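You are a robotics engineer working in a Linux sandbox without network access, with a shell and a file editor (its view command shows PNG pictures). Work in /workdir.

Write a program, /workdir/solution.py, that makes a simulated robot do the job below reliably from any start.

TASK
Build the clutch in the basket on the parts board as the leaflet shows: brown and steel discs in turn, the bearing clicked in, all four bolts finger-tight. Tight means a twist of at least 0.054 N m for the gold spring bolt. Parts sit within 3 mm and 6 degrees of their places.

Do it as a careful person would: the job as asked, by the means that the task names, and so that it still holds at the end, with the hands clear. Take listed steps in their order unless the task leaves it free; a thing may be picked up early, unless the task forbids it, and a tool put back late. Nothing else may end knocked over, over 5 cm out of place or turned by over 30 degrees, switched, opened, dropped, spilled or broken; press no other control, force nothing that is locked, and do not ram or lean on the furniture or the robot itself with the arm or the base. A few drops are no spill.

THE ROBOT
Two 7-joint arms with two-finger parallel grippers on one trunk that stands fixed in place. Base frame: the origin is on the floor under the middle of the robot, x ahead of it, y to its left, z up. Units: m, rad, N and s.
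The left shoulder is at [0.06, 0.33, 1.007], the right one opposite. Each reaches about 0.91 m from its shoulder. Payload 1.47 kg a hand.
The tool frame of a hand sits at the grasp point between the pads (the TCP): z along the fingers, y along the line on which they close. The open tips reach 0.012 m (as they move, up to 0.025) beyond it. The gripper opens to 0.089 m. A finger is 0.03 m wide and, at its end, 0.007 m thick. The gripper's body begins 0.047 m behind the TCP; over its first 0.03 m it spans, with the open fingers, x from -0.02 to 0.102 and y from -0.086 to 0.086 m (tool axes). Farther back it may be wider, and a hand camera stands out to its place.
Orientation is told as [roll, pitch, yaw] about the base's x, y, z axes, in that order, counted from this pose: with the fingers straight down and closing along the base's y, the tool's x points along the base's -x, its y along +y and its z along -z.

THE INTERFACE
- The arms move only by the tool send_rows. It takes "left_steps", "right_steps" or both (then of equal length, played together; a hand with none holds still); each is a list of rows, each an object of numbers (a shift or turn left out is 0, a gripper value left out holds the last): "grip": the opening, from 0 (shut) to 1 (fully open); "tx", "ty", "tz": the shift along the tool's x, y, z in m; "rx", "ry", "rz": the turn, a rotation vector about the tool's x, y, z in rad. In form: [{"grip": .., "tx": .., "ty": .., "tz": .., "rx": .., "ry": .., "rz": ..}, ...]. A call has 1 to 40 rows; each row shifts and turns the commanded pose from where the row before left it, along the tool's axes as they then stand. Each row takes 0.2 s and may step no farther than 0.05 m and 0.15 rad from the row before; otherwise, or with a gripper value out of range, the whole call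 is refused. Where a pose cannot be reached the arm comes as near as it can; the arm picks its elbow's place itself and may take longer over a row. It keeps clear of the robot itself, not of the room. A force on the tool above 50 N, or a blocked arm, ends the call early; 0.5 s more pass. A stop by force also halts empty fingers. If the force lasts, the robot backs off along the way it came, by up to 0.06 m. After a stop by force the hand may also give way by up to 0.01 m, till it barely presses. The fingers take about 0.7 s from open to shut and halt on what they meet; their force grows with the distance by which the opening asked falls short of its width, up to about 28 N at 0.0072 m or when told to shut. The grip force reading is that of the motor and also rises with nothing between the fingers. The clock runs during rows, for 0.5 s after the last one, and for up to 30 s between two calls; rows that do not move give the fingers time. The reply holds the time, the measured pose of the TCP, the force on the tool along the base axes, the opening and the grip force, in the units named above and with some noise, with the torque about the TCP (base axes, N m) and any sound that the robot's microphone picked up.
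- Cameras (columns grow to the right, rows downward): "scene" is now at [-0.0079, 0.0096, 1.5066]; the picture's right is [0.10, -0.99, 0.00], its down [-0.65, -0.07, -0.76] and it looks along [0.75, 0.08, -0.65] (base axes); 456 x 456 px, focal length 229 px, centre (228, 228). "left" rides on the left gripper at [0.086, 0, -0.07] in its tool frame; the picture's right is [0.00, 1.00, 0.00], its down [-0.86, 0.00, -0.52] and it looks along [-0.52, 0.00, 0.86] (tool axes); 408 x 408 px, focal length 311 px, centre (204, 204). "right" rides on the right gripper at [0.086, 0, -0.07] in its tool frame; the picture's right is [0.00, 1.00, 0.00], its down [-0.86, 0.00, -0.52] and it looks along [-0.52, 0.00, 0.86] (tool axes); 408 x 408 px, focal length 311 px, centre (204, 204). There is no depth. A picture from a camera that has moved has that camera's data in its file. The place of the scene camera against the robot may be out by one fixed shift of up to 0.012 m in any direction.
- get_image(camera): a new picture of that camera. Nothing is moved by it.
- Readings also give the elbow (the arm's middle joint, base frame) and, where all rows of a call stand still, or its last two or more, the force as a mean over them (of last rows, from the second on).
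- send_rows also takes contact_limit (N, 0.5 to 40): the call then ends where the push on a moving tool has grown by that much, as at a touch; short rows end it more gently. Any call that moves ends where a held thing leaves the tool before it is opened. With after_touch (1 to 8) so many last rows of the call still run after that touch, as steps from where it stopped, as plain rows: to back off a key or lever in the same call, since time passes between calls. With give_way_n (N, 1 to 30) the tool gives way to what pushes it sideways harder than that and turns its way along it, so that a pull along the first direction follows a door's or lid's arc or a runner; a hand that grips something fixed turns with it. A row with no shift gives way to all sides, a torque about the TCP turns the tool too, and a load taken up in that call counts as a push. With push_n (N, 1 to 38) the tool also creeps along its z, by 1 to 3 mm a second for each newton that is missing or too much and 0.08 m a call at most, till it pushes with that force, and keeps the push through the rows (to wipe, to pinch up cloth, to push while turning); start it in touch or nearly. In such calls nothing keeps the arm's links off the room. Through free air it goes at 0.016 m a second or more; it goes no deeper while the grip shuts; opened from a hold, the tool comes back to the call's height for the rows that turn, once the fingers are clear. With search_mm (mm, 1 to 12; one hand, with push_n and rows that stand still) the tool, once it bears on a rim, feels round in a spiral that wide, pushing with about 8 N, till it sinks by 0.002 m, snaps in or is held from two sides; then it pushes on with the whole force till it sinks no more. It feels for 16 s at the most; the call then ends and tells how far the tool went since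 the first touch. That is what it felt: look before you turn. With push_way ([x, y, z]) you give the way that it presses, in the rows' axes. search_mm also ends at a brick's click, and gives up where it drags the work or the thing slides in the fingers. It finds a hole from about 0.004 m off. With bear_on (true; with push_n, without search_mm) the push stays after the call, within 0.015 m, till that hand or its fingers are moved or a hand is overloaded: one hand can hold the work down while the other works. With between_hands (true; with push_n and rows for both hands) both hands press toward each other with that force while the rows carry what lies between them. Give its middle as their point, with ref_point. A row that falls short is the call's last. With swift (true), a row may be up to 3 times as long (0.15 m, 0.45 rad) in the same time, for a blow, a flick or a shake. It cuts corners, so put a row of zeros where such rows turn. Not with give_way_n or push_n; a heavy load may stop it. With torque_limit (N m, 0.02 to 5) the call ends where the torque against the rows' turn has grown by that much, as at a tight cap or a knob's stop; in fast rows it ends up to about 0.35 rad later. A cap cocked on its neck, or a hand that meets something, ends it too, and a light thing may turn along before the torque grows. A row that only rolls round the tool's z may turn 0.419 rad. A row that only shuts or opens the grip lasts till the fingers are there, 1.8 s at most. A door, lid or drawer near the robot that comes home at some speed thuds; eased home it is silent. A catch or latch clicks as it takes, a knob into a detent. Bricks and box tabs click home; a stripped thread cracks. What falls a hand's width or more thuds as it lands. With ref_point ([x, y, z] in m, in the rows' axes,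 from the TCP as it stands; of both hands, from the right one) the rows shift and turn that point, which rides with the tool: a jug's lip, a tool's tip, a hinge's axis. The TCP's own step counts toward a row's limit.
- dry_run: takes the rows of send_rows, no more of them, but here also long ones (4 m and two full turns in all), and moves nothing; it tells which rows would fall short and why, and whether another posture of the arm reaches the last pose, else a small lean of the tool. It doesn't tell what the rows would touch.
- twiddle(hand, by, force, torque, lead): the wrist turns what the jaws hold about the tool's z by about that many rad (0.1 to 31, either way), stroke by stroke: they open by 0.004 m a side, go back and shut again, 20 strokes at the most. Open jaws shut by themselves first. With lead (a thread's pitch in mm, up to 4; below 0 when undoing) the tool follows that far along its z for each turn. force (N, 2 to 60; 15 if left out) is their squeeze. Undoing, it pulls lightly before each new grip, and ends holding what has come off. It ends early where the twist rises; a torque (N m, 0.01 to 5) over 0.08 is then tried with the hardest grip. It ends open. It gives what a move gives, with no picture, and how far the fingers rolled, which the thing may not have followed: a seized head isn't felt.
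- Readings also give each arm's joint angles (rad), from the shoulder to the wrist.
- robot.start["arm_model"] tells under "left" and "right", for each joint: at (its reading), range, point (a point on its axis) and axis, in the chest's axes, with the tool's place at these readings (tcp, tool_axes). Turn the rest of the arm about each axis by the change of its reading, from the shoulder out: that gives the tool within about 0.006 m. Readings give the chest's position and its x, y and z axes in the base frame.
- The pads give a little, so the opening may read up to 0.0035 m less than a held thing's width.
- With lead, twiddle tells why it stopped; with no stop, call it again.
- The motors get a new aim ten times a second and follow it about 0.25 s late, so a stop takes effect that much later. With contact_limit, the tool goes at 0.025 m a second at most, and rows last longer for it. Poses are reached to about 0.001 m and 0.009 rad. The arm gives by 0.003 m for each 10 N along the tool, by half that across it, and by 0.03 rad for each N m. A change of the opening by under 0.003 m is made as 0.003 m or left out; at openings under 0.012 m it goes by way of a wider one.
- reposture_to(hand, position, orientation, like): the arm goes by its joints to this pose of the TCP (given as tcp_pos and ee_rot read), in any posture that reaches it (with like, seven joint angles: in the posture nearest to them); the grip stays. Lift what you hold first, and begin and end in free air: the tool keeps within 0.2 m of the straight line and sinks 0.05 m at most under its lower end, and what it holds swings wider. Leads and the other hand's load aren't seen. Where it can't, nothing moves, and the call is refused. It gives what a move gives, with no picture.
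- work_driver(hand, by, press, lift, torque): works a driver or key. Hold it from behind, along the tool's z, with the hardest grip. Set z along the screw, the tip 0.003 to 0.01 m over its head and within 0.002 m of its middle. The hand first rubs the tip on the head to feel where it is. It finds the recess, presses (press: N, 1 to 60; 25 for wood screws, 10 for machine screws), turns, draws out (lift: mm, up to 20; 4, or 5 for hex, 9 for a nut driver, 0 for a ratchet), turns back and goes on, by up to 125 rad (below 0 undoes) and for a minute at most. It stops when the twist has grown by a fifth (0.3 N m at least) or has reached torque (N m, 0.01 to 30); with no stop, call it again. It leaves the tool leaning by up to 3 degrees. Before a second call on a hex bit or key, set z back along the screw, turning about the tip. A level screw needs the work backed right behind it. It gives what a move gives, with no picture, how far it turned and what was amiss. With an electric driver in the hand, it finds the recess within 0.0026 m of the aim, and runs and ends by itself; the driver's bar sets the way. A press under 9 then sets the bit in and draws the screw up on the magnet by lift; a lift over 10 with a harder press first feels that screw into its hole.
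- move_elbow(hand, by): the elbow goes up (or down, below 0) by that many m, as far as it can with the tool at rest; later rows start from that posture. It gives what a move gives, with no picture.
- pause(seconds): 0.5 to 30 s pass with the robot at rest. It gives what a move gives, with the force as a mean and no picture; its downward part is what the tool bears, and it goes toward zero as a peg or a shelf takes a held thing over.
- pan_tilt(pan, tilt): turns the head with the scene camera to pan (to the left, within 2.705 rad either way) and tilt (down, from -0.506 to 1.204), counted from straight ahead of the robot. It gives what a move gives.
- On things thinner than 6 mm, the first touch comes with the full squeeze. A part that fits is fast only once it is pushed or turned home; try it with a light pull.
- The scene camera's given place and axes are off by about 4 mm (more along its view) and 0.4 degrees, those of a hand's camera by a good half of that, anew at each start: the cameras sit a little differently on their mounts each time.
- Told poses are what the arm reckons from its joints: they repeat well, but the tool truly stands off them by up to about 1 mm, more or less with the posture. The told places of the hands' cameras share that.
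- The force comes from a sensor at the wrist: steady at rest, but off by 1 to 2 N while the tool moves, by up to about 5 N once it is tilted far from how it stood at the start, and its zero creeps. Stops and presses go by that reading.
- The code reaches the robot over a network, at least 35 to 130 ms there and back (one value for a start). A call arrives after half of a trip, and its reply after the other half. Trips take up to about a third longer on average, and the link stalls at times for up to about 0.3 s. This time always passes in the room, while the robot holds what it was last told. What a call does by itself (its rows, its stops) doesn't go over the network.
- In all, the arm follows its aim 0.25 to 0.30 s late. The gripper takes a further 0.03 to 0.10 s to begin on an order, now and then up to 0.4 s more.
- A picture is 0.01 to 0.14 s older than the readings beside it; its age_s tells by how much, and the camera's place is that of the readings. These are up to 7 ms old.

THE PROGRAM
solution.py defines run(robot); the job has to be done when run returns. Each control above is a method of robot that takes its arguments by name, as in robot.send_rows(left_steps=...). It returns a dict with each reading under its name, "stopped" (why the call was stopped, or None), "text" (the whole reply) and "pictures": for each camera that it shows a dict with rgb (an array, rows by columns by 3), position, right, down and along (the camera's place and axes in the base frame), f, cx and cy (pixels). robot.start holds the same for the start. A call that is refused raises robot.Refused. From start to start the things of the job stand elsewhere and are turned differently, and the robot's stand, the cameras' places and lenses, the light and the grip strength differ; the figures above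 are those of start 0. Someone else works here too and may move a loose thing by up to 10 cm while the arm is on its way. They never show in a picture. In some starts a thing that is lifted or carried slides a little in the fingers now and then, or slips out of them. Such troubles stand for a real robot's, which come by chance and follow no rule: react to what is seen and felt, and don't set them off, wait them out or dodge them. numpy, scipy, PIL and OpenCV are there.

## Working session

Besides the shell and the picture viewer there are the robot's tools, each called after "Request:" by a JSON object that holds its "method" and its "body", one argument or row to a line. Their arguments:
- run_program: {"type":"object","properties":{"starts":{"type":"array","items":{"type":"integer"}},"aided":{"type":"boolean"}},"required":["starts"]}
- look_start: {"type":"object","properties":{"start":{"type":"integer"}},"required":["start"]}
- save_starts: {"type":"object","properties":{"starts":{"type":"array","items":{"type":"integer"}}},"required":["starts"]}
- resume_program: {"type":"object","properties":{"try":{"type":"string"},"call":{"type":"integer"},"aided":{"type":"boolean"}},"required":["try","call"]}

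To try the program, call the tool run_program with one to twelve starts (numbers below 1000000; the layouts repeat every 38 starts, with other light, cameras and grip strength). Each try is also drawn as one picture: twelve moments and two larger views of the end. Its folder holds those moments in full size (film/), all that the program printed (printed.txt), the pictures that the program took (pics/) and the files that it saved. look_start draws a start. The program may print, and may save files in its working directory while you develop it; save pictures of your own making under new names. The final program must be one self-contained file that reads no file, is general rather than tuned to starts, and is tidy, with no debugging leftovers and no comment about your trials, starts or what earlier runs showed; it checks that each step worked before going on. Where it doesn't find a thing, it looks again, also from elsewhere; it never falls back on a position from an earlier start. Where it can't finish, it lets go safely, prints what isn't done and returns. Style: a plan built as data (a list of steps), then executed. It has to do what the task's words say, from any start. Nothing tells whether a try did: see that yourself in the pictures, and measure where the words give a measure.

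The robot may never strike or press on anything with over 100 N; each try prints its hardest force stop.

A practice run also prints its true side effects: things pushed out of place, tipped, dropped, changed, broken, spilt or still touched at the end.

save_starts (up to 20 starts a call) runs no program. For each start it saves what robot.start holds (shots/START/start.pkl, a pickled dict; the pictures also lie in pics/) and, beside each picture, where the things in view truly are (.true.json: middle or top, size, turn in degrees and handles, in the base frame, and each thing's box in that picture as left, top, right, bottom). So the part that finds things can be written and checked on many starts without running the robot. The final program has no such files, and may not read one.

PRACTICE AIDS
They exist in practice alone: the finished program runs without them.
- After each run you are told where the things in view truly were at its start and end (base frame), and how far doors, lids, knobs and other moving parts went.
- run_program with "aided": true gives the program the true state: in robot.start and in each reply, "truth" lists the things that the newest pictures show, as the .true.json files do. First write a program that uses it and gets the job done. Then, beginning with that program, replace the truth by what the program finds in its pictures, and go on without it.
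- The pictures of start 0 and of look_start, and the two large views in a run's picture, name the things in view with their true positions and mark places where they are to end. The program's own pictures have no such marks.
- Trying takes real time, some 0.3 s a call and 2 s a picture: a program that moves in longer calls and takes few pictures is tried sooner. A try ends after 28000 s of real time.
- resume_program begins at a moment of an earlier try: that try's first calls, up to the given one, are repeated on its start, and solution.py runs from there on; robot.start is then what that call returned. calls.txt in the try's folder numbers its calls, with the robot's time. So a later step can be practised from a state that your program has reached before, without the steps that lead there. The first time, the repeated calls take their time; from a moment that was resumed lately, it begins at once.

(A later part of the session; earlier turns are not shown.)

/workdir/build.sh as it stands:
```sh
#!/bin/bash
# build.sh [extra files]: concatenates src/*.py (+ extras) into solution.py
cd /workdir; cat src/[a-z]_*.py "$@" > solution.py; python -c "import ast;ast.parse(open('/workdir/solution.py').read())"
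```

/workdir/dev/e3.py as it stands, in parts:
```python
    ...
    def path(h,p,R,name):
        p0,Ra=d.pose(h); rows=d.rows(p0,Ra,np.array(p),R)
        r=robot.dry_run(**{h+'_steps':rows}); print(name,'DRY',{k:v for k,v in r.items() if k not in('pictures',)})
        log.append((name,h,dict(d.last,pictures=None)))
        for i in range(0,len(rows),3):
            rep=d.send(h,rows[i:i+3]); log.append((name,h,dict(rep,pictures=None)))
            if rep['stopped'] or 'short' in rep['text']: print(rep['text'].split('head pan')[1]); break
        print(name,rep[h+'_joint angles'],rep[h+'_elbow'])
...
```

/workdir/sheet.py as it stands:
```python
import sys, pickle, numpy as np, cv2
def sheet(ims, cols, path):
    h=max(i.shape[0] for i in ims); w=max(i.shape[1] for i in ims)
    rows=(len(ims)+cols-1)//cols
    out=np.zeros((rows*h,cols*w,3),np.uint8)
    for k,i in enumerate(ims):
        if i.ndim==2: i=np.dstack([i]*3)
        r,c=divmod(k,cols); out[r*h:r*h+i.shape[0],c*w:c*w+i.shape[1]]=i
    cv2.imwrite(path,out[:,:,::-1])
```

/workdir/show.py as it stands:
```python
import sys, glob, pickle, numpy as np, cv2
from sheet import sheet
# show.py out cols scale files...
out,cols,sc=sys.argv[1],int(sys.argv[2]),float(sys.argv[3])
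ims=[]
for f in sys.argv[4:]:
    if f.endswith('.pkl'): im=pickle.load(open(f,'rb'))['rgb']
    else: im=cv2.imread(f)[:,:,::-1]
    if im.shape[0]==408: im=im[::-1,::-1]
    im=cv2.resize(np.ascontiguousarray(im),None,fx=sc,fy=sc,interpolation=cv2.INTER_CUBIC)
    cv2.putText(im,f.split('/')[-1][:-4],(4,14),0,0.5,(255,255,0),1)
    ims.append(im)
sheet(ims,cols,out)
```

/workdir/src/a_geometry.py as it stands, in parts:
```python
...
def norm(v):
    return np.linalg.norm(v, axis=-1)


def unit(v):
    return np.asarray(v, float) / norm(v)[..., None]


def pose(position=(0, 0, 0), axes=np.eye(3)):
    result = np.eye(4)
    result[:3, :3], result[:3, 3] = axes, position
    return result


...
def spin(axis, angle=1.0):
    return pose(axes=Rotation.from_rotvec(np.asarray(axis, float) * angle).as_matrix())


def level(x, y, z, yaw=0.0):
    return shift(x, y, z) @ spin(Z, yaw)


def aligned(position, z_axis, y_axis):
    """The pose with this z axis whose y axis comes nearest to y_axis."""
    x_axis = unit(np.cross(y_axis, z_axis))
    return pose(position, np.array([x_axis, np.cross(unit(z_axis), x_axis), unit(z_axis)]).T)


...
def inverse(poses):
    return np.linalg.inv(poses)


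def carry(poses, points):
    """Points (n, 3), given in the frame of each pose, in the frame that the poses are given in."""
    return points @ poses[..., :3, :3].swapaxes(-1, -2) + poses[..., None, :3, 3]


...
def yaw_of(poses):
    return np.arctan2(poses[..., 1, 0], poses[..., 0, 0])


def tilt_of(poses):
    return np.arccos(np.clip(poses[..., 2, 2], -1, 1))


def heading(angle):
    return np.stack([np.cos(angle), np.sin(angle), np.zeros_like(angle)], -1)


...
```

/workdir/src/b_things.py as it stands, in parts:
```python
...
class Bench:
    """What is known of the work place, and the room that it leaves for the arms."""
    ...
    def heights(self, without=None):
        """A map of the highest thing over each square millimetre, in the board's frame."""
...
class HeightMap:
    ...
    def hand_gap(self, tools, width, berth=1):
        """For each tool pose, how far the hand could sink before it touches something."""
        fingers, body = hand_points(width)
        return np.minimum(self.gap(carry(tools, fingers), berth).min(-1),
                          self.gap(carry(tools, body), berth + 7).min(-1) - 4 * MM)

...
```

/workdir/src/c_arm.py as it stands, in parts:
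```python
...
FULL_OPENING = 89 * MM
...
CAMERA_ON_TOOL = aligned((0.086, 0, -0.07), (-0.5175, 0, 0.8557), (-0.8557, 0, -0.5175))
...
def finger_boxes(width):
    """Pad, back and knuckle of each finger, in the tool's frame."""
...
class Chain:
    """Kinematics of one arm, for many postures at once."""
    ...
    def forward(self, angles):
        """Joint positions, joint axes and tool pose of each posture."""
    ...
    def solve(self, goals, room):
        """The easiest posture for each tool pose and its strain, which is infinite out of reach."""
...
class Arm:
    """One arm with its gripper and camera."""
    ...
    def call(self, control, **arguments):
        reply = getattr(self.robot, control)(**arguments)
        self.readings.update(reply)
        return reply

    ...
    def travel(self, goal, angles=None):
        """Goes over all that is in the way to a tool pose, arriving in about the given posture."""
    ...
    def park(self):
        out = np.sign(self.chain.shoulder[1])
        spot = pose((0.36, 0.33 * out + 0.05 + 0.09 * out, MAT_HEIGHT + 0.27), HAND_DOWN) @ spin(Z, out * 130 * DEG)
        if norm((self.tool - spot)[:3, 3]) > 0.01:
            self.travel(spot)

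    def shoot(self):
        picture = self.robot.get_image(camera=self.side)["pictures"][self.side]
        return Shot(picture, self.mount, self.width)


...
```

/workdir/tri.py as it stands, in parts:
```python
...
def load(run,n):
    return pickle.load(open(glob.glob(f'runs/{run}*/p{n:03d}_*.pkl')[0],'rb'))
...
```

View /workdir/v/a.png

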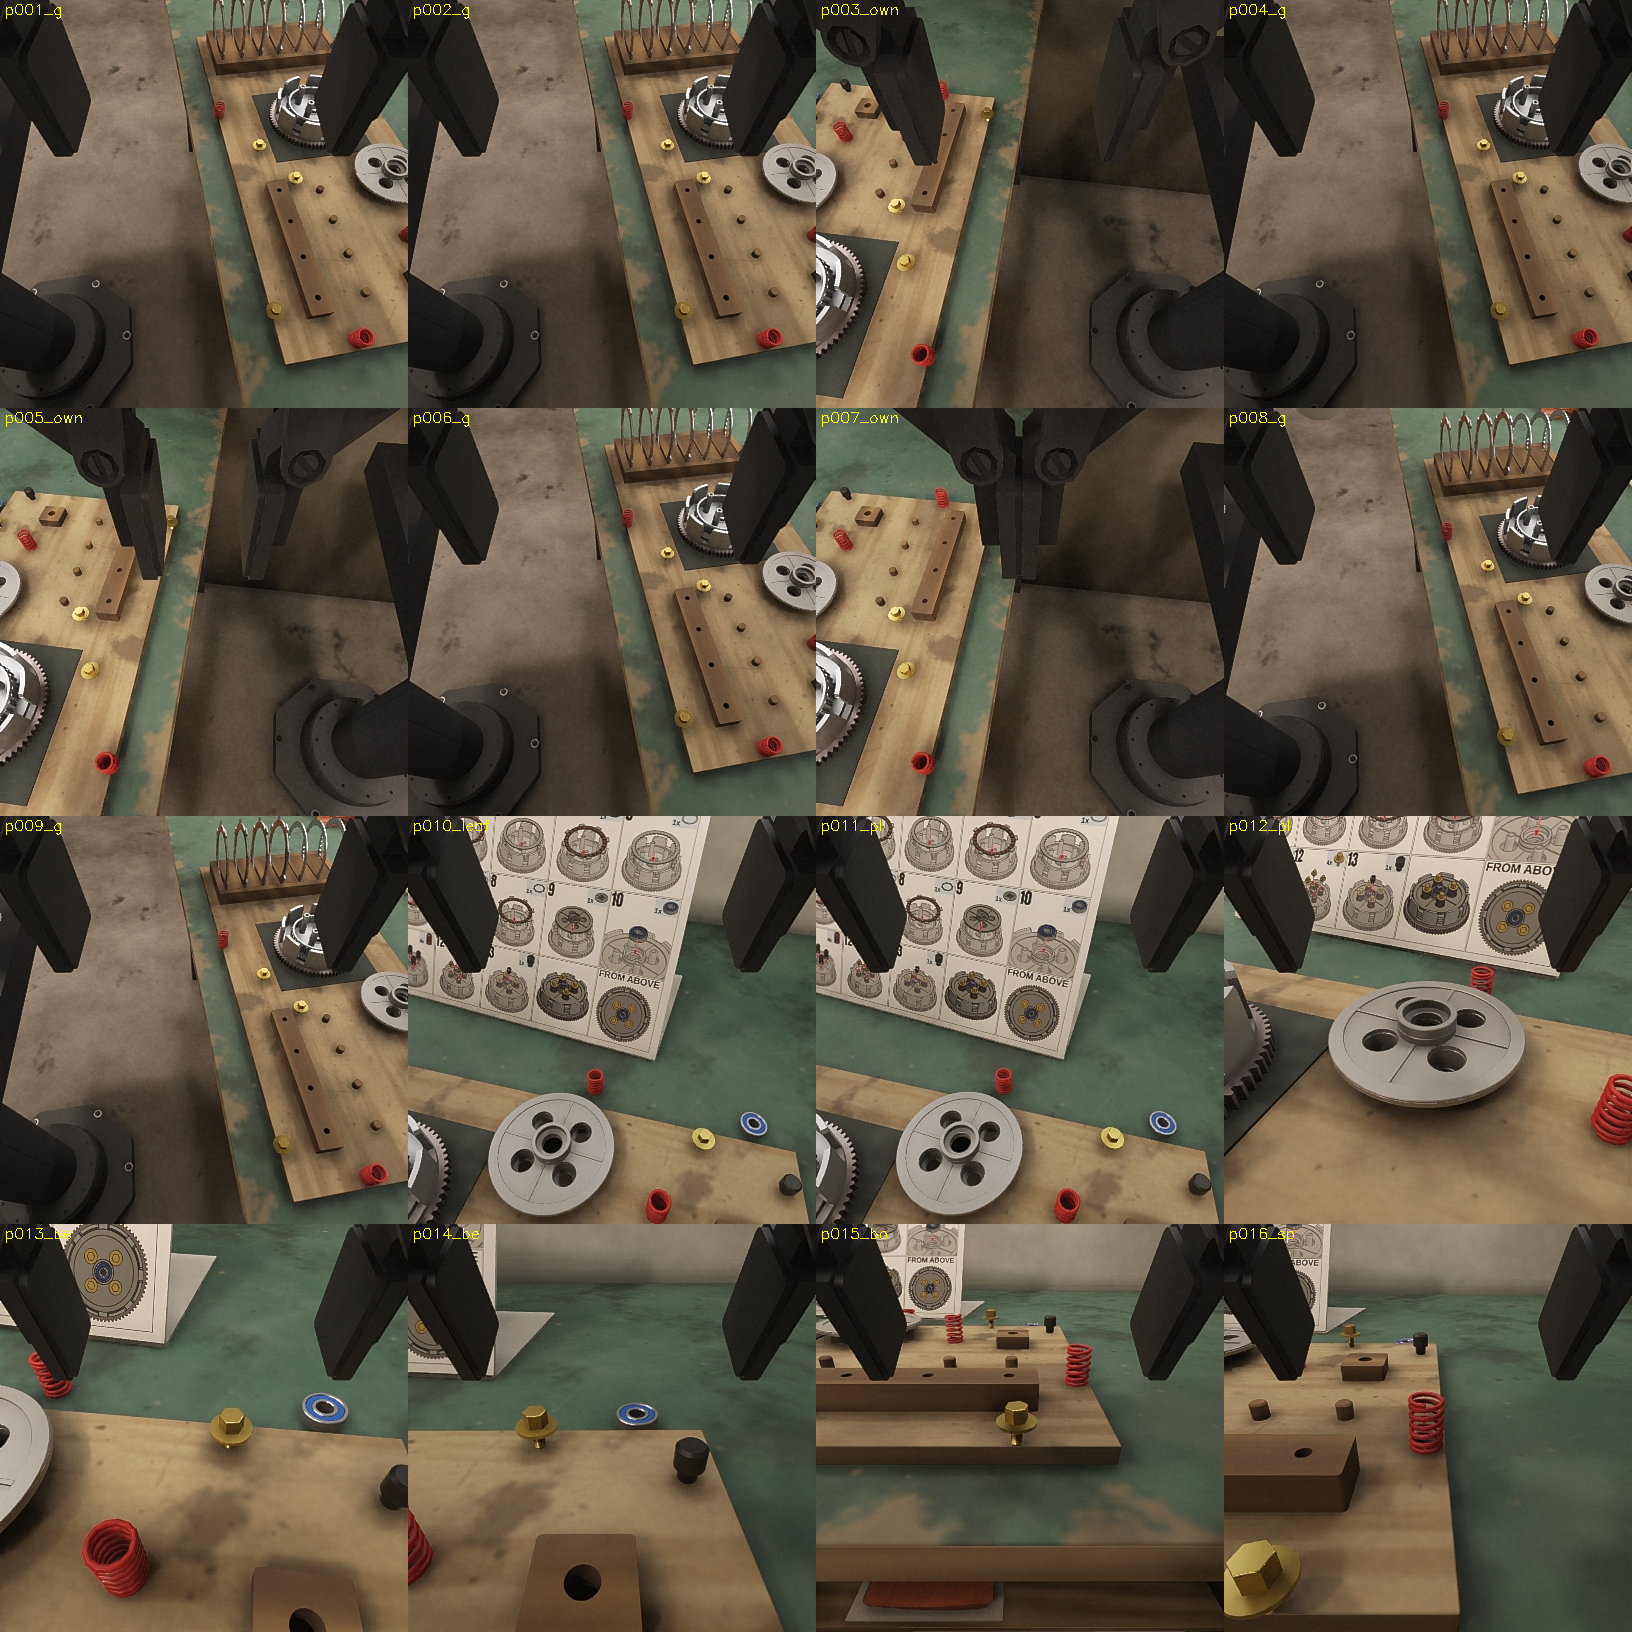

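```bash
cd /workdir; python show.py v/a.png 4 1 runs/015_start2/p00[1-6]*.pkl runs/016_start2/p00[2-5]*.pkl runs/019_start2/p00[1-3]*.pkl runs/021_start2/p00[1-3]*.pkl
```

```text
(no output)
```

View /workdir/v/a.png

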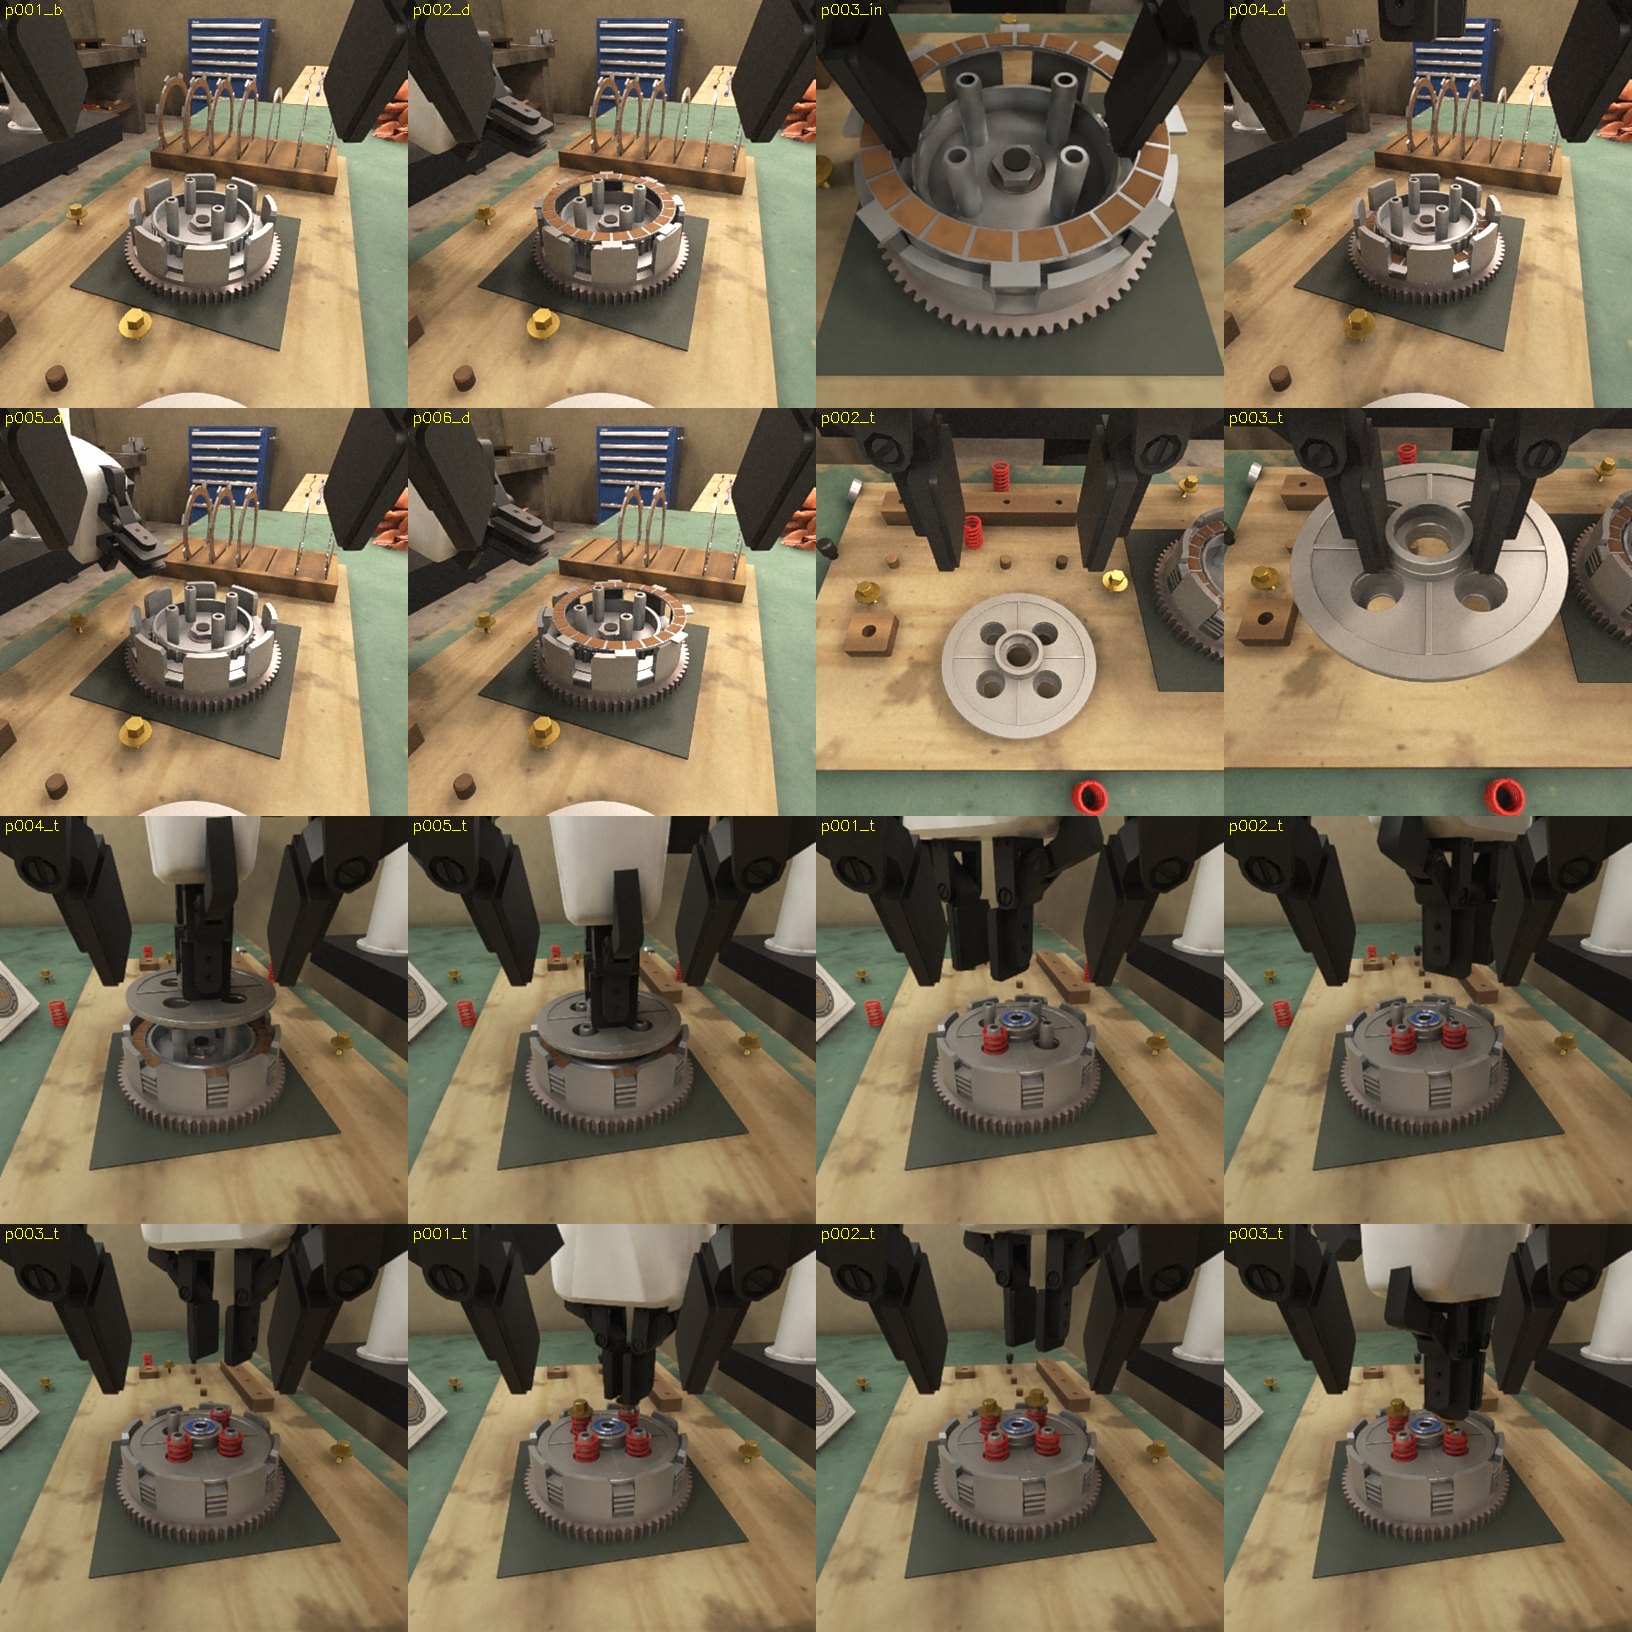

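```bash
cd /workdir; cat > src/d_pictures.py <<'EOF'


# --------------------------------------------------------------------------- pictures

class Shot:
    """A picture with the pose of its camera."""

    def __init__(self, picture, mount=np.eye(4), width=None):
        self.rgb = np.asarray(picture["rgb"], np.float32)
        self.told = aligned(picture["position"], picture["along"], picture["down"])
        self.camera = self.told @ mount
        self.focal, self.centre = picture["f"], np.array([picture["cx"], picture["cy"]]) - 0.5
        self.free = np.ones(self.rgb.shape[:2], np.uint8)  # 0 where the fingers hide the view
        if width is not None:
            for box in finger_outline(width):
                self.hide(carry(self.camera @ inverse(CAMERA_ON_TOOL), box), 7)

    @property
    def eye(self):
        return self.camera[:3, 3]

    def project(self, points, camera=None):
        camera = self.camera if camera is None else camera
        local = (points - camera[:3, 3]) @ camera[:3, :3]
        return self.centre + self.focal * local[..., :2] / np.maximum(local[..., 2:], 0.01)

    def ray(self, pixels):
        flat = (np.asarray(pixels, float) - self.centre) / self.focal
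        return unit(flat @ self.camera[:3, :2].T + self.camera[:3, 2])

    def on_level(self, pixels, height):
        rays = self.ray(pixels)
        return self.eye + rays * ((height - self.eye[2]) / rays[..., 2])[..., None]

    def sample(self, image, pixels):
        """The image's values at the given pixels, 0 outside it."""
        flat = np.float32(pixels).reshape(-1, pixels.shape[-2], 2)
        values = cv2.remap(np.float32(image), flat, None, cv2.INTER_LINEAR)
        return values.reshape(pixels.shape[:-1] + image.shape[2:])

    def shows(self, pixels):
        return self.sample(self.free, pixels) > 0.99

    def hide(self, corners, margin=2):
        hull = cv2.convexHull(np.int32(np.clip(self.project(corners), -3000, 3000)))
        cv2.fillConvexPoly(self.free, hull, 0)
        cv2.polylines(self.free, [hull], True, 0, 2 * margin)


def finger_outline(width):
    """Corners of the boxes that hold the fingers, in the tool's frame."""
    return [np.array(list(itertools.product(*box))) for box in finger_boxes(width)]


def rectangle_mask(points, xs, ys, grow=0.0):
    return ((points[..., 0] > xs[0] - grow) & (points[..., 0] < xs[1] + grow)
            & (points[..., 1] > ys[0] - grow) & (points[..., 1] < ys[1] + grow))


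def match_board(shots, around, span, yaws, cell):
    """The board pose at which wood, mat and table best match the pictures, and how well (0 to 1)."""
    def grid(half):
        ticks = np.arange(-round(half / cell), round(half / cell) + 1) * cell
        return np.stack(np.meshgrid(ticks, ticks, [0.0], indexing="ij"), -1)[:, :, 0]

    reach = 0.43
    points = grid(span + reach) + (*around[:2], MAT_HEIGHT + BOARD_TOP)
    woody, seen = np.zeros((2,) + points.shape[:2], np.float32)
    for shot in shots:
        pixels = shot.project(points)
        red, green, _ = np.moveaxis(shot.sample(shot.rgb, pixels), -1, 0)
        shown = shot.shows(pixels)
        woody += shown * np.clip((red - green) / (red + green + 20), -0.06, 0.10)
        seen += shown
    woody, seen = woody / np.maximum(seen, 1), np.minimum(seen, 1)

    def total(image, pattern):
        return cv2.matchTemplate(image, np.float32(pattern), cv2.TM_CCORR)

    best = 0.0, None
    for yaw in yaws:
        local = grid(reach) @ spin(Z, yaw)[:3, :3]
        mat = rectangle_mask(local, (-MAT_HALF, MAT_HALF), (-MAT_HALF, MAT_HALF))
        wood = rectangle_mask(local, BOARD_X, BOARD_Y) & ~mat
        weight = rectangle_mask(local, BOARD_X, BOARD_Y, 0.035) * (norm(local) > 0.06) * np.where(wood, 1, 2.0)
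        count = total(seen, weight) + 1e-6
        share, mean = total(seen, weight * wood) / count, total(woody, weight) / count
        spread = np.maximum(total(woody ** 2, weight) / count - mean ** 2, 0.02 ** 2)
        score = (total(woody, weight * wood) / count - share * mean) / np.sqrt(spread * (share - share ** 2 + 0.01))
        score *= np.minimum(1, count / (0.4 * weight.sum()))
        spot = np.unravel_index(score.argmax(), score.shape)
        if score[spot] > best[0]:
            best = score[spot], level(*(grid(span)[spot] + around)[:2], MAT_HEIGHT, yaw)
    return best[1], best[0]
EOF
cat > dev/lib.py <<'EOF'
import glob, pickle, json, time, sys, os
sys.path.insert(0,'/workdir')
for _f in sorted(glob.glob('/workdir/src/[a-z]_*.py')):
    exec(compile(open(_f).read(), _f, 'exec'))
np.set_printoptions(precision=4, suppress=True, linewidth=200)
from sheet import sheet
Bs=pickle.load(open('/workdir/dev/Bs.pkl','rb'))
def load_start(n): return pickle.load(open(f'/workdir/shots/{n}/start.pkl','rb'))
EOF
cat > t1.py <<'EOF'
exec(open('dev/lib.py').read())
print(Bs[0],Bs[10])
for n in list(range(39))+[48,51,76,1000,5007]:
    s=load_start(n); t=time.process_time()
    sh=Shot(s['pictures']['scene'])
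    b,sc=match_board([sh],np.array([0.6,0.1,0]),0.6,np.arange(-75,76,5)*DEG,0.008)
    B=Bs[n%38]
    print(n,'score %.2f'%sc,'err',np.round((b[:2,3]-B[:2])*1e3),round(yaw_of(b)/DEG),B[2],'t %.1f'%(time.process_time()-t), s['head pan, tilt'])
EOF
python t1.py
```

```text
(np.float64(0.675), np.float64(0.13999999999999999), np.float64(0.0)) (np.float64(0.4845168106668145), np.float64(0.47036038969321076), np.float64(0.7853981633974483))
0 score 0.78 err [-3.  8.] 0 0.0 t 0.5 [0.101, 0.71]
1 score 0.80 err [-1. -2.] 0 0.0 t 0.4 [0.302, 0.967]
2 score 0.78 err [-13.  -4.] 0 0.0 t 0.4 [0.051, 0.794]
3 score 0.81 err [ 9. -2.] 0 0.0 t 0.4 [-0.037, 0.897]
4 score 0.82 err [-7.  2.] 0 0.0 t 0.3 [0.162, 0.96]
5 score 0.81 err [-9. -2.] 0 0.0 t 0.4 [0.063, 0.819]
6 score 0.80 err [-3. -8.] 0 0.0 t 0.4 [0.201, 0.73]
7 score 0.80 err [ -5. -14.] 0 0.0 t 0.5 [0.176, 0.632]
8 score 0.76 err [1. 2.] 0 0.0 t 0.5 [0.136, 0.915]
9 score 0.81 err [-7. 12.] 0 0.0 t 0.4 [0.035, 0.904]
10 score 0.36 err [ -21. -314.] -50 0.7853981633974483 t 0.4 [0.648, 0.84]
11 score 0.73 err [-3.  0.] 0 0.0 t 0.5 [0.101, 0.929]
12 score 0.78 err [-5. -4.] 0 0.0 t 0.6 [0.033, 0.948]
13 score 0.79 err [-7.  8.] 0 0.0 t 0.5 [0.094, 0.866]
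14 score 0.81 err [ -1. -10.] 0 0.0 t 0.5 [0.002, 0.937]
15 score 0.82 err [-7. -2.] 0 0.0 t 0.6 [-0.054, 0.92]
16 score 0.81 err [-7. 12.] 0 0.0 t 0.5 [-0.044, 0.942]
17 score 0.77 err [-5.  0.] 0 0.0 t 0.5 [0.246, 0.958]
18 score 0.81 err [-1.  0.] 0 0.0 t 0.5 [0.204, 0.902]
19 score 0.83 err [-17.  -6.] 0 0.0 t 0.5 [0.157, 0.843]
20 score 0.76 err [-17.  -6.] 0 0.0 t 0.4 [0.19, 0.93]
21 score 0.82 err [-15. -14.] 0 0.0 t 0.5 [0.185, 0.897]
22 score 0.79 err [  1. -12.] 0 0.0 t 0.5 [0.045, 0.838]
23 score 0.81 err [ -7. -14.] 0 0.0 t 0.5 [0.152, 0.899]
24 score 0.71 err [15. 14.] 0 0.0 t 0.4 [0.264, 0.819]
25 score 0.81 err [-7. -8.] 0 0.0 t 0.4 [0.115, 0.929]
26 score 0.84 err [1. 4.] 0 0.0 t 0.4 [0.103, 0.733]
27 score 0.63 err [-11.  10.] 0 0.0 t 0.4 [0.14, 0.934]
28 score 0.77 err [7. 2.] 0 0.0 t 0.4 [0.126, 0.862]
29 score 0.79 err [-15.   6.] 0 0.0 t 0.4 [0.239, 0.864]
30 score 0.80 err [ -7. -14.] 0 0.0 t 0.4 [0.126, 0.897]
31 score 0.82 err [-7. -4.] 0 0.0 t 0.4 [0.024, 0.897]
32 score 0.76 err [ -1. -12.] 0 0.0 t 0.4 [0.044, 0.857]
33 score 0.80 err [-17.   0.] 0 0.0 t 0.5 [0.253, 0.78]
34 score 0.83 err [-15.   4.] 0 0.0 t 0.4 [0.103, 0.752]
35 score 0.79 err [-7. -4.] 0 0.0 t 0.5 [0.021, 0.853]
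36 score 0.73 err [ -3. -10.] 0 0.0 t 0.5 [0.12, 0.871]
37 score 0.78 err [-7.  2.] 0 0.0 t 0.5 [0.147, 0.949]
38 score 0.76 err [-11.   0.] 0 0.0 t 0.5 [0.209, 0.84]
48 score 0.64 err [ 11. -18.] 45 0.7853981633974483 t 0.5 [0.639, 0.841]
51 score 0.81 err [-7.  0.] 0 0.0 t 0.5 [0.171, 0.908]
76 score 0.82 err [-19. -16.] 0 0.0 t 0.5 [0.208, 0.836]
1000 score 0.73 err [ -5. -12.] 0 0.0 t 0.5 [0.037, 0.949]
5007 score 0.77 err [ -7. -10.] 0 0.0 t 0.5 [0.29, 0.894]/workdir/src/d_pictures.py:89: RuntimeWarning: invalid value encountered in sqrt
  score = (total(woody, weight * wood) / count - share * mean) / np.sqrt(spread * (share - share ** 2 + 0.01))
```

```bash
cd /workdir; python show.py v/a.png 3 1.2 shots/{10,48,27}/pics/000_scene.png; python - <<'EOF'
exec(open('dev/lib.py').read())
import numpy as np
L=[];R=[]
for n in list(range(39))+[48,51,76,1000,5007]:
    s=load_start(n); L.append(s['left_tcp_pos']); R.append(s['right_tcp_pos'])
    if n in (10,48): print(s['left_tcp_pos'],s['right_tcp_pos'],s['left_ee_rot'], s['chest position'],s['chest axes'])
print(np.min(L,0),np.max(L,0),np.min(R,0),np.max(R,0))
print(sorted((round(b[0],3),round(b[1],3),k) for k,b in Bs.items()))
EOF
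```

```text
[0.4078, 0.4219, 1.0563] [0.3899, 0.0339, 1.1071] [0.002, 0.0, -0.003] [0.0, 0.0001, 1.0069] [[1.0, 0.0, 0.0], [0.0, 1.0, 0.0], [0.0, 0.0, 1.0]]
[0.3726, 0.5084, 1.109] [0.4549, 0.0841, 1.0067] [0.002, 0.0, -0.002] [-0.0, -0.0001, 1.0071] [[1.0, 0.0, 0.0], [0.0, 1.0, 0.0], [0.0, 0.0, 1.0]]
[0.2885 0.1074 0.9986] [0.5107 0.659  1.109 ] [ 0.3072 -0.4883  0.9987] [0.5657 0.0841 1.1078]
[(np.float64(0.485), np.float64(0.47), 10), (np.float64(0.525), np.float64(0.04), 2), (np.float64(0.525), np.float64(0.04), 12), (np.float64(0.525), np.float64(0.14), 17), (np.float64(0.575), np.float64(-0.01), 3), (np.float64(0.575), np.float64(-0.01), 15), (np.float64(0.575), np.float64(0.04), 9), (np.float64(0.575), np.float64(0.04), 16), (np.float64(0.575), np.float64(0.04), 22), (np.float64(0.575), np.float64(0.04), 26), (np.float64(0.575), np.float64(0.04), 31), (np.float64(0.575), np.float64(0.04), 34), (np.float64(0.575), np.float64(0.04), 35), (np.float64(0.575), np.float64(0.09), 4), (np.float64(0.575), np.float64(0.09), 8), (np.float64(0.575), np.float64(0.09), 21), (np.float64(0.575), np.float64(0.09), 23), (np.float64(0.575), np.float64(0.09), 30), (np.float64(0.575), np.float64(0.09), 37), (np.float64(0.575), np.float64(0.14), 13), (np.float64(0.575), np.float64(0.14), 25), (np.float64(0.575), np.float64(0.19), 29), (np.float64(0.625), np.float64(-0.01), 5), (np.float64(0.625), np.float64(-0.01), 14), (np.float64(0.625), np.float64(0.04), 32), (np.float64(0.625), np.float64(0.09), 19), (np.float64(0.625), np.float64(0.09), 20), (np.float64(0.625), np.float64(0.09), 28), (np.float64(0.625), np.float64(0.14), 18), (np.float64(0.625), np.float64(0.14), 33), (np.float64(0.625), np.float64(0.19), 1), (np.float64(0.625), np.float64(0.19), 24), (np.float64(0.675), np.float64(0.09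), 27), (np.float64(0.675), np.float64(0.14), 0), (np.float64(0.675), np.float64(0.14), 6), (np.float64(0.675), np.float64(0.14), 11), (np.float64(0.675), np.float64(0.19), 36), (np.float64(0.725), np.float64(0.09), 7)]
```

View /workdir/v/a.png

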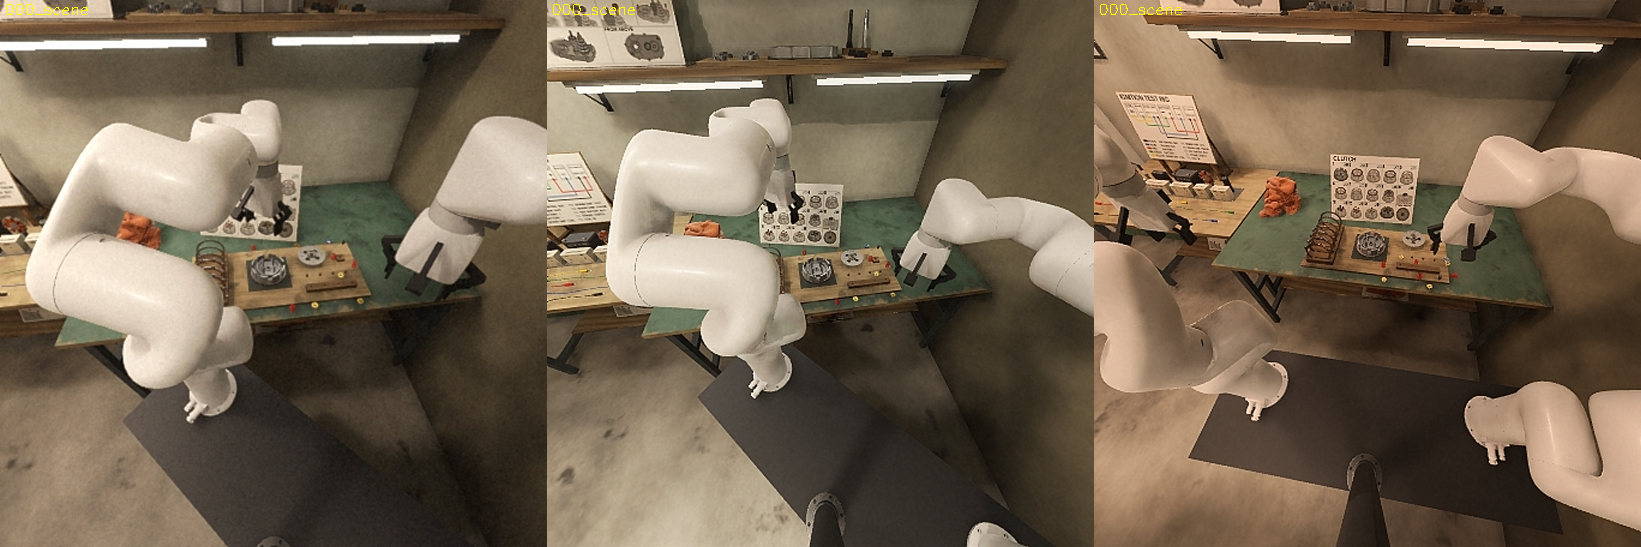

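```bash
cd /workdir; python - <<'EOF'
import re
s=open('src/d_pictures.py').read()
s=s.replace("""        shown = shot.shows(pixels)
        woody += shown * np.clip((red - green) / (red + green + 20), -0.06, 0.10)
""","""        shown, warmth = shot.shows(pixels), (red - green) / (red + green + 20)
        if shown.any():
            woody += shown * np.clip(warmth - np.median(warmth[shown]), -0.11, 0.08)
""")
s=s.replace("""        count = total(seen, weight) + 1e-6
        share, mean = total(seen, weight * wood) / count, total(woody, weight) / count
""","""        count = np.maximum(total(seen, weight), 1)
        share, mean = np.clip(total(seen, weight * wood) / count, 0, 1), total(woody, weight) / count
""")
open('src/d_pictures.py','w').write(s)
EOF
python t1.py | awk '{printf "%s:%s(%s %s %s) ", $1,$3,$5,$6,$7}'; cat > t2.py <<'EOF'
exec(open('dev/lib.py').read())
s=load_start(0)
chest=pose(s['chest position'],np.array(s['chest axes']).T)
for side in ('left','right'):
    ch=Chain(s['arm_model'][side],chest)
    q=np.array(s[side+'_joint angles'])
    j,a,t=ch.forward(q); print(t[0,:3,3],s[side+'_tcp_pos'],t[0,:3,:3], j[0])
    B=Bs[0]; bench=Bench(level(B[0],B[1],MAT_HEIGHT,B[2]))
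    t0=time.process_time(); room=bench.heights(); print('map',time.process_time()-t0)
    goals=np.array([pose((x,y,0.85),HAND_DOWN)@spin(Z,yaw*DEG) for x in (0.45,0.6,0.75) for y in (-0.2,0.1,0.4) for yaw in (0,90,180,270)])
    t0=time.process_time(); Q,st=ch.solve(goals,room); print('solve',time.process_time()-t0)
    for g,q,c in list(zip(goals,Q,st))[::3]: print(g[:3,3],round(yaw_of(g)/DEG),q,round(c,2))
    sh=Shot(s['pictures'][side],width=s[side+'_width'])
    print(inverse(t[0])@sh.told)
print(CAMERA_ON_TOOL)
EOF
python t2.py
```

```text
(np.float64(0.675),:np.float64(0.0))(np.float64(0.47036038969321076), np.float64(0.7853981633974483)) ) 0:0.77([-3. 8.] 0) 1:0.80([-1. -2.] 0) 2:0.80([-13. -4.] 0) 3:0.81([ 9. -2.]) 4:0.81([-7. 2.] 0) 5:0.80([-9. -2.] 0) 6:0.80([-3. -8.] 0) 7:0.79([ -5. -14.]) 8:0.77([1. 2.] 0) 9:0.81([-7. 12.] 0) 10:0.67([ 3. -2.]) 11:0.74([-3. 0.] 0) 12:0.78([-5. -4.] 0) 13:0.79([-7. 8.] 0) 14:0.80([ -1. -10.]) 15:0.81([-7. -2.] 0) 16:0.82([-7. 12.] 0) 17:0.78([-5. 0.] 0) 18:0.81([-1. 0.] 0) 19:0.82([-17. -6.] 0) 20:0.78([-9. -6.] 0) 21:0.81([-15. -14.] 0) 22:0.80([ 1. -12.]) 23:0.81([ -7. -14.]) 24:0.72([15. 14.] 0) 25:0.81([-7. -8.] 0) 26:0.84([1. 4.] 0) 27:0.72([-11. 10.] 0) 28:0.76([7. 2.] 0) 29:0.79([-15. 6.] 0) 30:0.81([ -7. -14.]) 31:0.81([-7. -4.] 0) 32:0.76([ -1. -12.]) 33:0.79([-17. 0.] 0) 34:0.83([-15. 4.] 0) 35:0.80([-7. -4.] 0) 36:0.73([ -3. -10.]) 37:0.77([-7. 2.] 0) 38:0.76([-11. 0.] 0) 48:0.64([ 11. -18.]) 51:0.80([-7. 0.] 0) 76:0.81([-19. -16.] 0) 1000:0.78([ -5. -12.]) 5007:0.78([ -7. -10.]) [0.3862 0.2557 1.0849] [0.3858, 0.2556, 1.0842] [[-1.     -0.0024  0.002 ]
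 [-0.0024  1.     -0.0006]
 [-0.002  -0.0006 -1.    ]] [[0.06   0.3299 1.0072]
 [0.06   0.3299 1.0072]
 [0.0314 0.5435 1.2058]
 [0.071  0.523  1.2335]
 [0.3327 0.3104 1.3316]
 [0.3327 0.3104 1.3316]
 [0.3859 0.2558 1.2347]
 [0.3862 0.2557 1.0849]]
map 0.021589638000000022
solve 0.07452283800000004
[ 0.45 -0.2   0.85] 180 [ 0.9375  0.7673 -0.0011  1.2701  0.0007  1.1042 -2.2058] 0.0
[ 0.45 -0.2   0.85] -90 [ 0.937   0.7671 -0.0003  1.2704  0.0001  1.1041 -0.6346] 0.0
[0.45 0.1  0.85] 0 [ 0.5334  0.1126 -0.0001  2.2717 -0.0001  0.7573  0.5327] 0.0
[0.45 0.4  0.85] 90 [-0.1767 -0.0567 -0.0005  2.4767 -0.0001  0.7216  1.3932] 0.0
[ 0.6  -0.2   0.85] 180 [0. 0. 0. 0. 0. 0. 0.] inf
[ 0.6  -0.2   0.85] -90 [0. 0. 0. 0. 0. 0. 0.] inf
[0.6  0.1  0.85] 0 [ 0.4029  0.5106  0.0002  1.694  -0.0002  0.937   0.4026] 0.0
[0.6  0.4  0.85] 90 [-0.1287  0.3802  0.0002  1.8958 -0.0002  0.8656  1.4419] 0.0
[ 0.75 -0.2   0.85] 180 [0. 0. 0. 0. 0. 0. 0.] inf
[ 0.75 -0.2   0.85] -90 [0. 0. 0. 0. 0. 0. 0.] inf
[0.75 0.1  0.85] 0 [0. 0. 0. 0. 0. 0. 0.] inf
[0.75 0.4  0.85] 90 [-0.1008  0.9473  0.0004  0.9568 -0.0005  1.2375  1.4698] 0.0
[[-0.0011 -0.8567 -0.5159  0.086 ]
 [ 1.     -0.001  -0.0005  0.0008]
 [-0.0001 -0.5159  0.8567 -0.0697]
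 [ 0.      0.      0.      1.    ]]
[ 0.4472 -0.1204  1.0377] [0.447, -0.1197, 1.038] [[-1.     -0.     -0.0009]
 [-0.      1.     -0.001 ]
 [ 0.0009 -0.001  -1.    ]] [[ 0.0602 -0.3301  1.0072]
 [ 0.0602 -0.3301  1.0072]
 [ 0.031  -0.3561  1.2976]
 [ 0.0764 -0.3307  1.3044]
 [ 0.3815 -0.158   1.2846]
 [ 0.3815 -0.158   1.2846]
 [ 0.4473 -0.1203  1.1875]
 [ 0.4472 -0.1204  1.0377]]
map 0.01995868199999995
solve 0.08094212199999995
[ 0.45 -0.2   0.85] 180 [ 1.118  -0.017  -0.7963  2.4251 -0.0182  0.7285 -2.8058] 1.55
[ 0.45 -0.2   0.85] -90 [ 0.3222 -0.0116 -0.0006  2.4248  0.0001  0.7285  1.8928] 0.0
[0.45 0.1  0.85] 0 [ 0.8339  0.4904  0.0003  1.726  -0.0001  0.9253  0.8347] 0.0
[0.45 0.4  0.85] 90 [0. 0. 0. 0. 0. 0. 0.] inf
[ 0.6  -0.2   0.85] 180 [-0.447   0.5542  0.7903  1.8274 -0.474   0.9594 -2.5923] 0.24
[ 0.6  -0.2   0.85] -90 [ 0.2357  0.4126  0.0004  1.8468 -0.0001  0.8823  1.8073] 0.0
[0.6  0.1  0.85] 0 [ 0.6723  0.9274  0.0002  0.9922 -0.0001  1.2221  0.6729] 0.0
[0.6  0.4  0.85] 90 [0. 0. 0. 0. 0. 0. 0.] inf
[ 0.75 -0.2   0.85] 180 [-0.1277  1.1295  0.7857  0.8192 -0.7069  1.3946 -2.7162] 0.86
[ 0.75 -0.2   0.85] -90 [ 0.1857  1.0062  0.0005  0.8523 -0.0003  1.2832  1.7573] 0.0
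[0.75 0.1  0.85] 0 [0. 0. 0. 0. 0. 0. 0.] inf
[0.75 0.4  0.85] 90 [0. 0. 0. 0. 0. 0. 0.] inf
[[ 0.0006 -0.8554 -0.518   0.0868]
 [ 1.      0.0003  0.0007  0.0012]
 [-0.0005 -0.518   0.8554 -0.0707]
 [ 0.      0.      0.      1.    ]]
[[ 0.     -0.8557 -0.5175  0.086 ]
 [ 1.      0.      0.      0.    ]
 [ 0.     -0.5175  0.8557 -0.07  ]
 [ 0.      0.      0.      1.    ]]
```

```bash
cd /workdir; python - <<'EOF'
s=open('src/c_arm.py').read()
s=s.replace('''    def shoot(self):
''','''    def best_of(self, tools, costs, width=FULL_OPENING, berth=12 * MM):
        """Of several tool poses, the free one that is easiest to go to: cost, pose and posture."""
        room = self.bench.heights()
        angles, strain = self.chain.solve(tools, room)
        costs = costs + strain + 0.25 * norm(angles - self.angles)
        costs[room.hand_gap(tools, width, 6) < berth] = np.inf
        return costs.min(), tools[costs.argmin()], angles[costs.argmin()]

    def view_of(self, target, distance, elevation, unlike=()):
        """The easiest way to look at a point, from another side than the given camera places."""
        azimuth, slope = np.array(list(itertools.product(np.arange(0, 360, 20), (15, 0, -12, -25)))).T * DEG
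        ahead, pitch = heading(azimuth), (elevation + slope)[:, None]
        along, down = ahead * np.cos(pitch) - Z * np.sin(pitch), ahead * np.sin(pitch) + Z * np.cos(pitch)
        tools = np.array([aligned(target - distance * a, a, d) for a, d in zip(along, down)]) @ inverse(CAMERA_ON_TOOL)
        costs = (slope / (14 * DEG)) ** 2
        for eye in unlike:
            costs += 12 * np.maximum(0, along @ unit(target - eye) - 0.7)
        return self.best_of(tools, costs)

    def shoot(self):
''')
open('src/c_arm.py','w').write(s)
EOF
cat > dev/c1.py <<'EOF'


import pickle, time
def run(robot):
    rd = dict(robot.start)
    board, sc = match_board([Shot(rd["pictures"]["scene"])], np.array([0.6, 0.1, 0]), 0.6, np.arange(-75, 76, 5) * DEG, 0.008)
    bench = Bench(board)
    arms = {s: Arm(robot, s, rd, bench) for s in ("left", "right")}
    log = []
    things = {}
    def snap(arm, tag):
        pic = robot.get_image(camera=arm.side)["pictures"][arm.side]
        r = arm.call("pause", seconds=0.5)
        tr = r["truth"]
        tr = tr["things"] if isinstance(tr, dict) else tr
        for t in tr: things[(t["name"], round(t["centre"][0], 2), round(t["centre"][1], 2))] = t
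        log.append(dict(tag=tag, side=arm.side, pic=dict(pic), width=arm.width, tool=arm.tool, angles=arm.angles, truth=tr))
        return Shot(pic, width=arm.width)
    def use(side):
        for a in arms.values():
            if a.side != side: a.park()
        return arms[side]
    def calib(arm):
        target = bench.basket[:3, 3] + 0.04 * Z
        out = unit((target - arm.chain.shoulder) * (1, 1, 0))
        tilts = np.arange(0, 50, 5) * DEG
        tools = np.array([aligned(target - 0.09 * a, a, np.cross(Z, out)) for a in out * np.sin(tilts)[:, None] - Z * np.cos(tilts)[:, None]])
        cost, tool, angles = arm.best_of(tools, 3 * tilts)
        print(arm.side, "calib cost %.2f tilt %.0f" % (cost, 180 - tilt_of(tool) / DEG))
        if np.isinf(cost): return
        sign = np.sign(arm.chain.axes[6] @ arm.chain.tool_axes[:, 2])
        for j7 in np.linspace(-2.4, 2.4, 5) * np.sign(arm.angles[6]) * -1:
            a = angles.copy(); a[6] = j7
            goal = tool @ spin(Z, sign * (j7 - angles[6]))
            if bench.heights().hand_gap(goal[None], FULL_OPENING, 6)[0] < 0.012: print("skip", j7); continue
            arm.travel(goal, a)
            snap(arm, "calib")
    def view(target, distance, elevation, tag, unlike=(), cur=[None]):
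        opts = [(a.view_of(target, distance, elevation, unlike), a) for a in arms.values()]
        (cost, tool, angles), arm = min(opts, key=lambda o: o[0][0] + 1.5 * (o[1].side != cur[0]))
        if np.isinf(cost): print("no view", target); return None
        cur[0] = arm.side
        use(arm.side).travel(tool, angles)
        return snap(arm, tag)
    try:
        for side in ("left", "right"):
            calib(use(side))
            print("t", rd["clock"])
        for x, y in ((-0.08, -0.33), (0.11, -0.33), (0.11, -0.13), (-0.08, -0.13), (-0.10, 0.06), (0.11, 0.06)):
            view(carry(board, np.array([[x, y, 0.0]]))[0], 0.28, 70 * DEG, "survey")
        print("t", rd["clock"])
        view(carry(board, np.array([[-0.06, RACK_Y, 0.06]]))[0], 0.2, 59 * DEG, "rack")
        view(carry(board, np.array([[0.06, RACK_Y, 0.06]]))[0], 0.2, 59 * DEG, "rack")
        small = [t for t in things.values() if "disc" not in t["name"] and max(t["size"]) < 0.11]
        small.sort(key=lambda t: -t["centre"][1])
        for t in small:
            sh = view(np.array(t["centre"]), 0.17, 55 * DEG, "close")
            log[-1]["target"] = t
            if sh is not None:
                view(np.array(t["centre"]), 0.17, 55 * DEG, "close", [sh.eye])
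                log[-1]["target"] = t
        print("t", rd["clock"], len(small), "small")
    finally:
        pickle.dump(dict(log=log, things=list(things.values()), board=board), open("data.pkl", "wb"))
EOF
./build.sh dev/c1.py
```

```text
(no output)
```

Request:
{"method": "run_program", "body": {
  "starts": [2],
  "aided": true
}}

```text
start 2: the program ran to its end; ended at 218 s after 131 calls; force stops 0; side effects: none; picture: runs/022_start2/film.png
truly, at the start (base frame, m): brown friction disc middle [0.407, 0.248, 0.81], turned -90.0 degrees; steel clutch disc middle [0.551, 0.248, 0.805], turned -90.0 degrees; brown friction disc middle [0.443, 0.248, 0.81], turned -90.0 degrees; steel clutch disc middle [0.587, 0.248, 0.805], turned -90.0 degrees; brown friction disc middle [0.479, 0.248, 0.81], turned -90.0 degrees; steel clutch disc middle [0.623, 0.248, 0.805], turned -90.0 degrees; brown friction disc middle [0.515, 0.248, 0.81], turned -90.0 degrees; four-cup pressure plate middle [0.585, -0.14, 0.765], turned -90.0 degrees; red clutch spring middle [0.385, -0.159, 0.766], turned -63.0 degrees; red clutch spring middle [0.67, -0.098, 0.754], turned -12.0 degrees; red clutch spring middle [0.464, -0.182, 0.766], turned -179.0 degrees; red clutch spring middle [0.564, -0.33, 0.754], turned 23.0 degrees; black lifter pin middle [0.481, -0.309, 0.761], turned 10.0 degrees; gold spring bolt middle [0.395, 0.034, 0.763], turned 127.0 degrees; gold spring bolt middle [0.72, -0.24, 0.751], turned 67.0 degrees; gold spring bolt middle [0.517, -0.061, 0.763], turned -166.0 degrees
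truly, at the end (base frame, m): brown friction disc middle [0.407, 0.248, 0.81], turned -90.0 degrees; steel clutch disc middle [0.551, 0.248, 0.805], turned -90.0 degrees; brown friction disc middle [0.443, 0.248, 0.81], turned -90.0 degrees; steel clutch disc middle [0.587, 0.248, 0.805], turned -90.0 degrees; brown friction disc middle [0.479, 0.248, 0.81], turned -90.0 degrees; steel clutch disc middle [0.623, 0.248, 0.805], turned -90.0 degrees; brown friction disc middle [0.515, 0.248, 0.81], turned -90.0 degrees; four-cup pressure plate middle [0.585, -0.14, 0.765], turned -90.0 degrees; red clutch spring middle [0.385, -0.159, 0.766], turned -63.0 degrees; red clutch spring middle [0.67, -0.098, 0.754], turned -12.0 degrees; red clutch spring middle [0.464, -0.182, 0.766], turned -179.0 degrees; red clutch spring middle [0.564, -0.33, 0.754], turned 23.0 degrees; black lifter pin middle [0.481, -0.309, 0.761], turned 10.0 degrees; gold spring bolt middle [0.72, -0.24, 0.751], turned 67.0 degrees; gold spring bolt middle [0.517, -0.061, 0.763], turned -166.0 degrees; gold spring bolt middle [0.529, -0.261, 0.763], turned -173.0 degrees
left calib cost 3.47 tilt 35
t 38.0
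right calib cost 2.77 tilt 30
t 71.1
t 99.9
t 217.5 10 small
```

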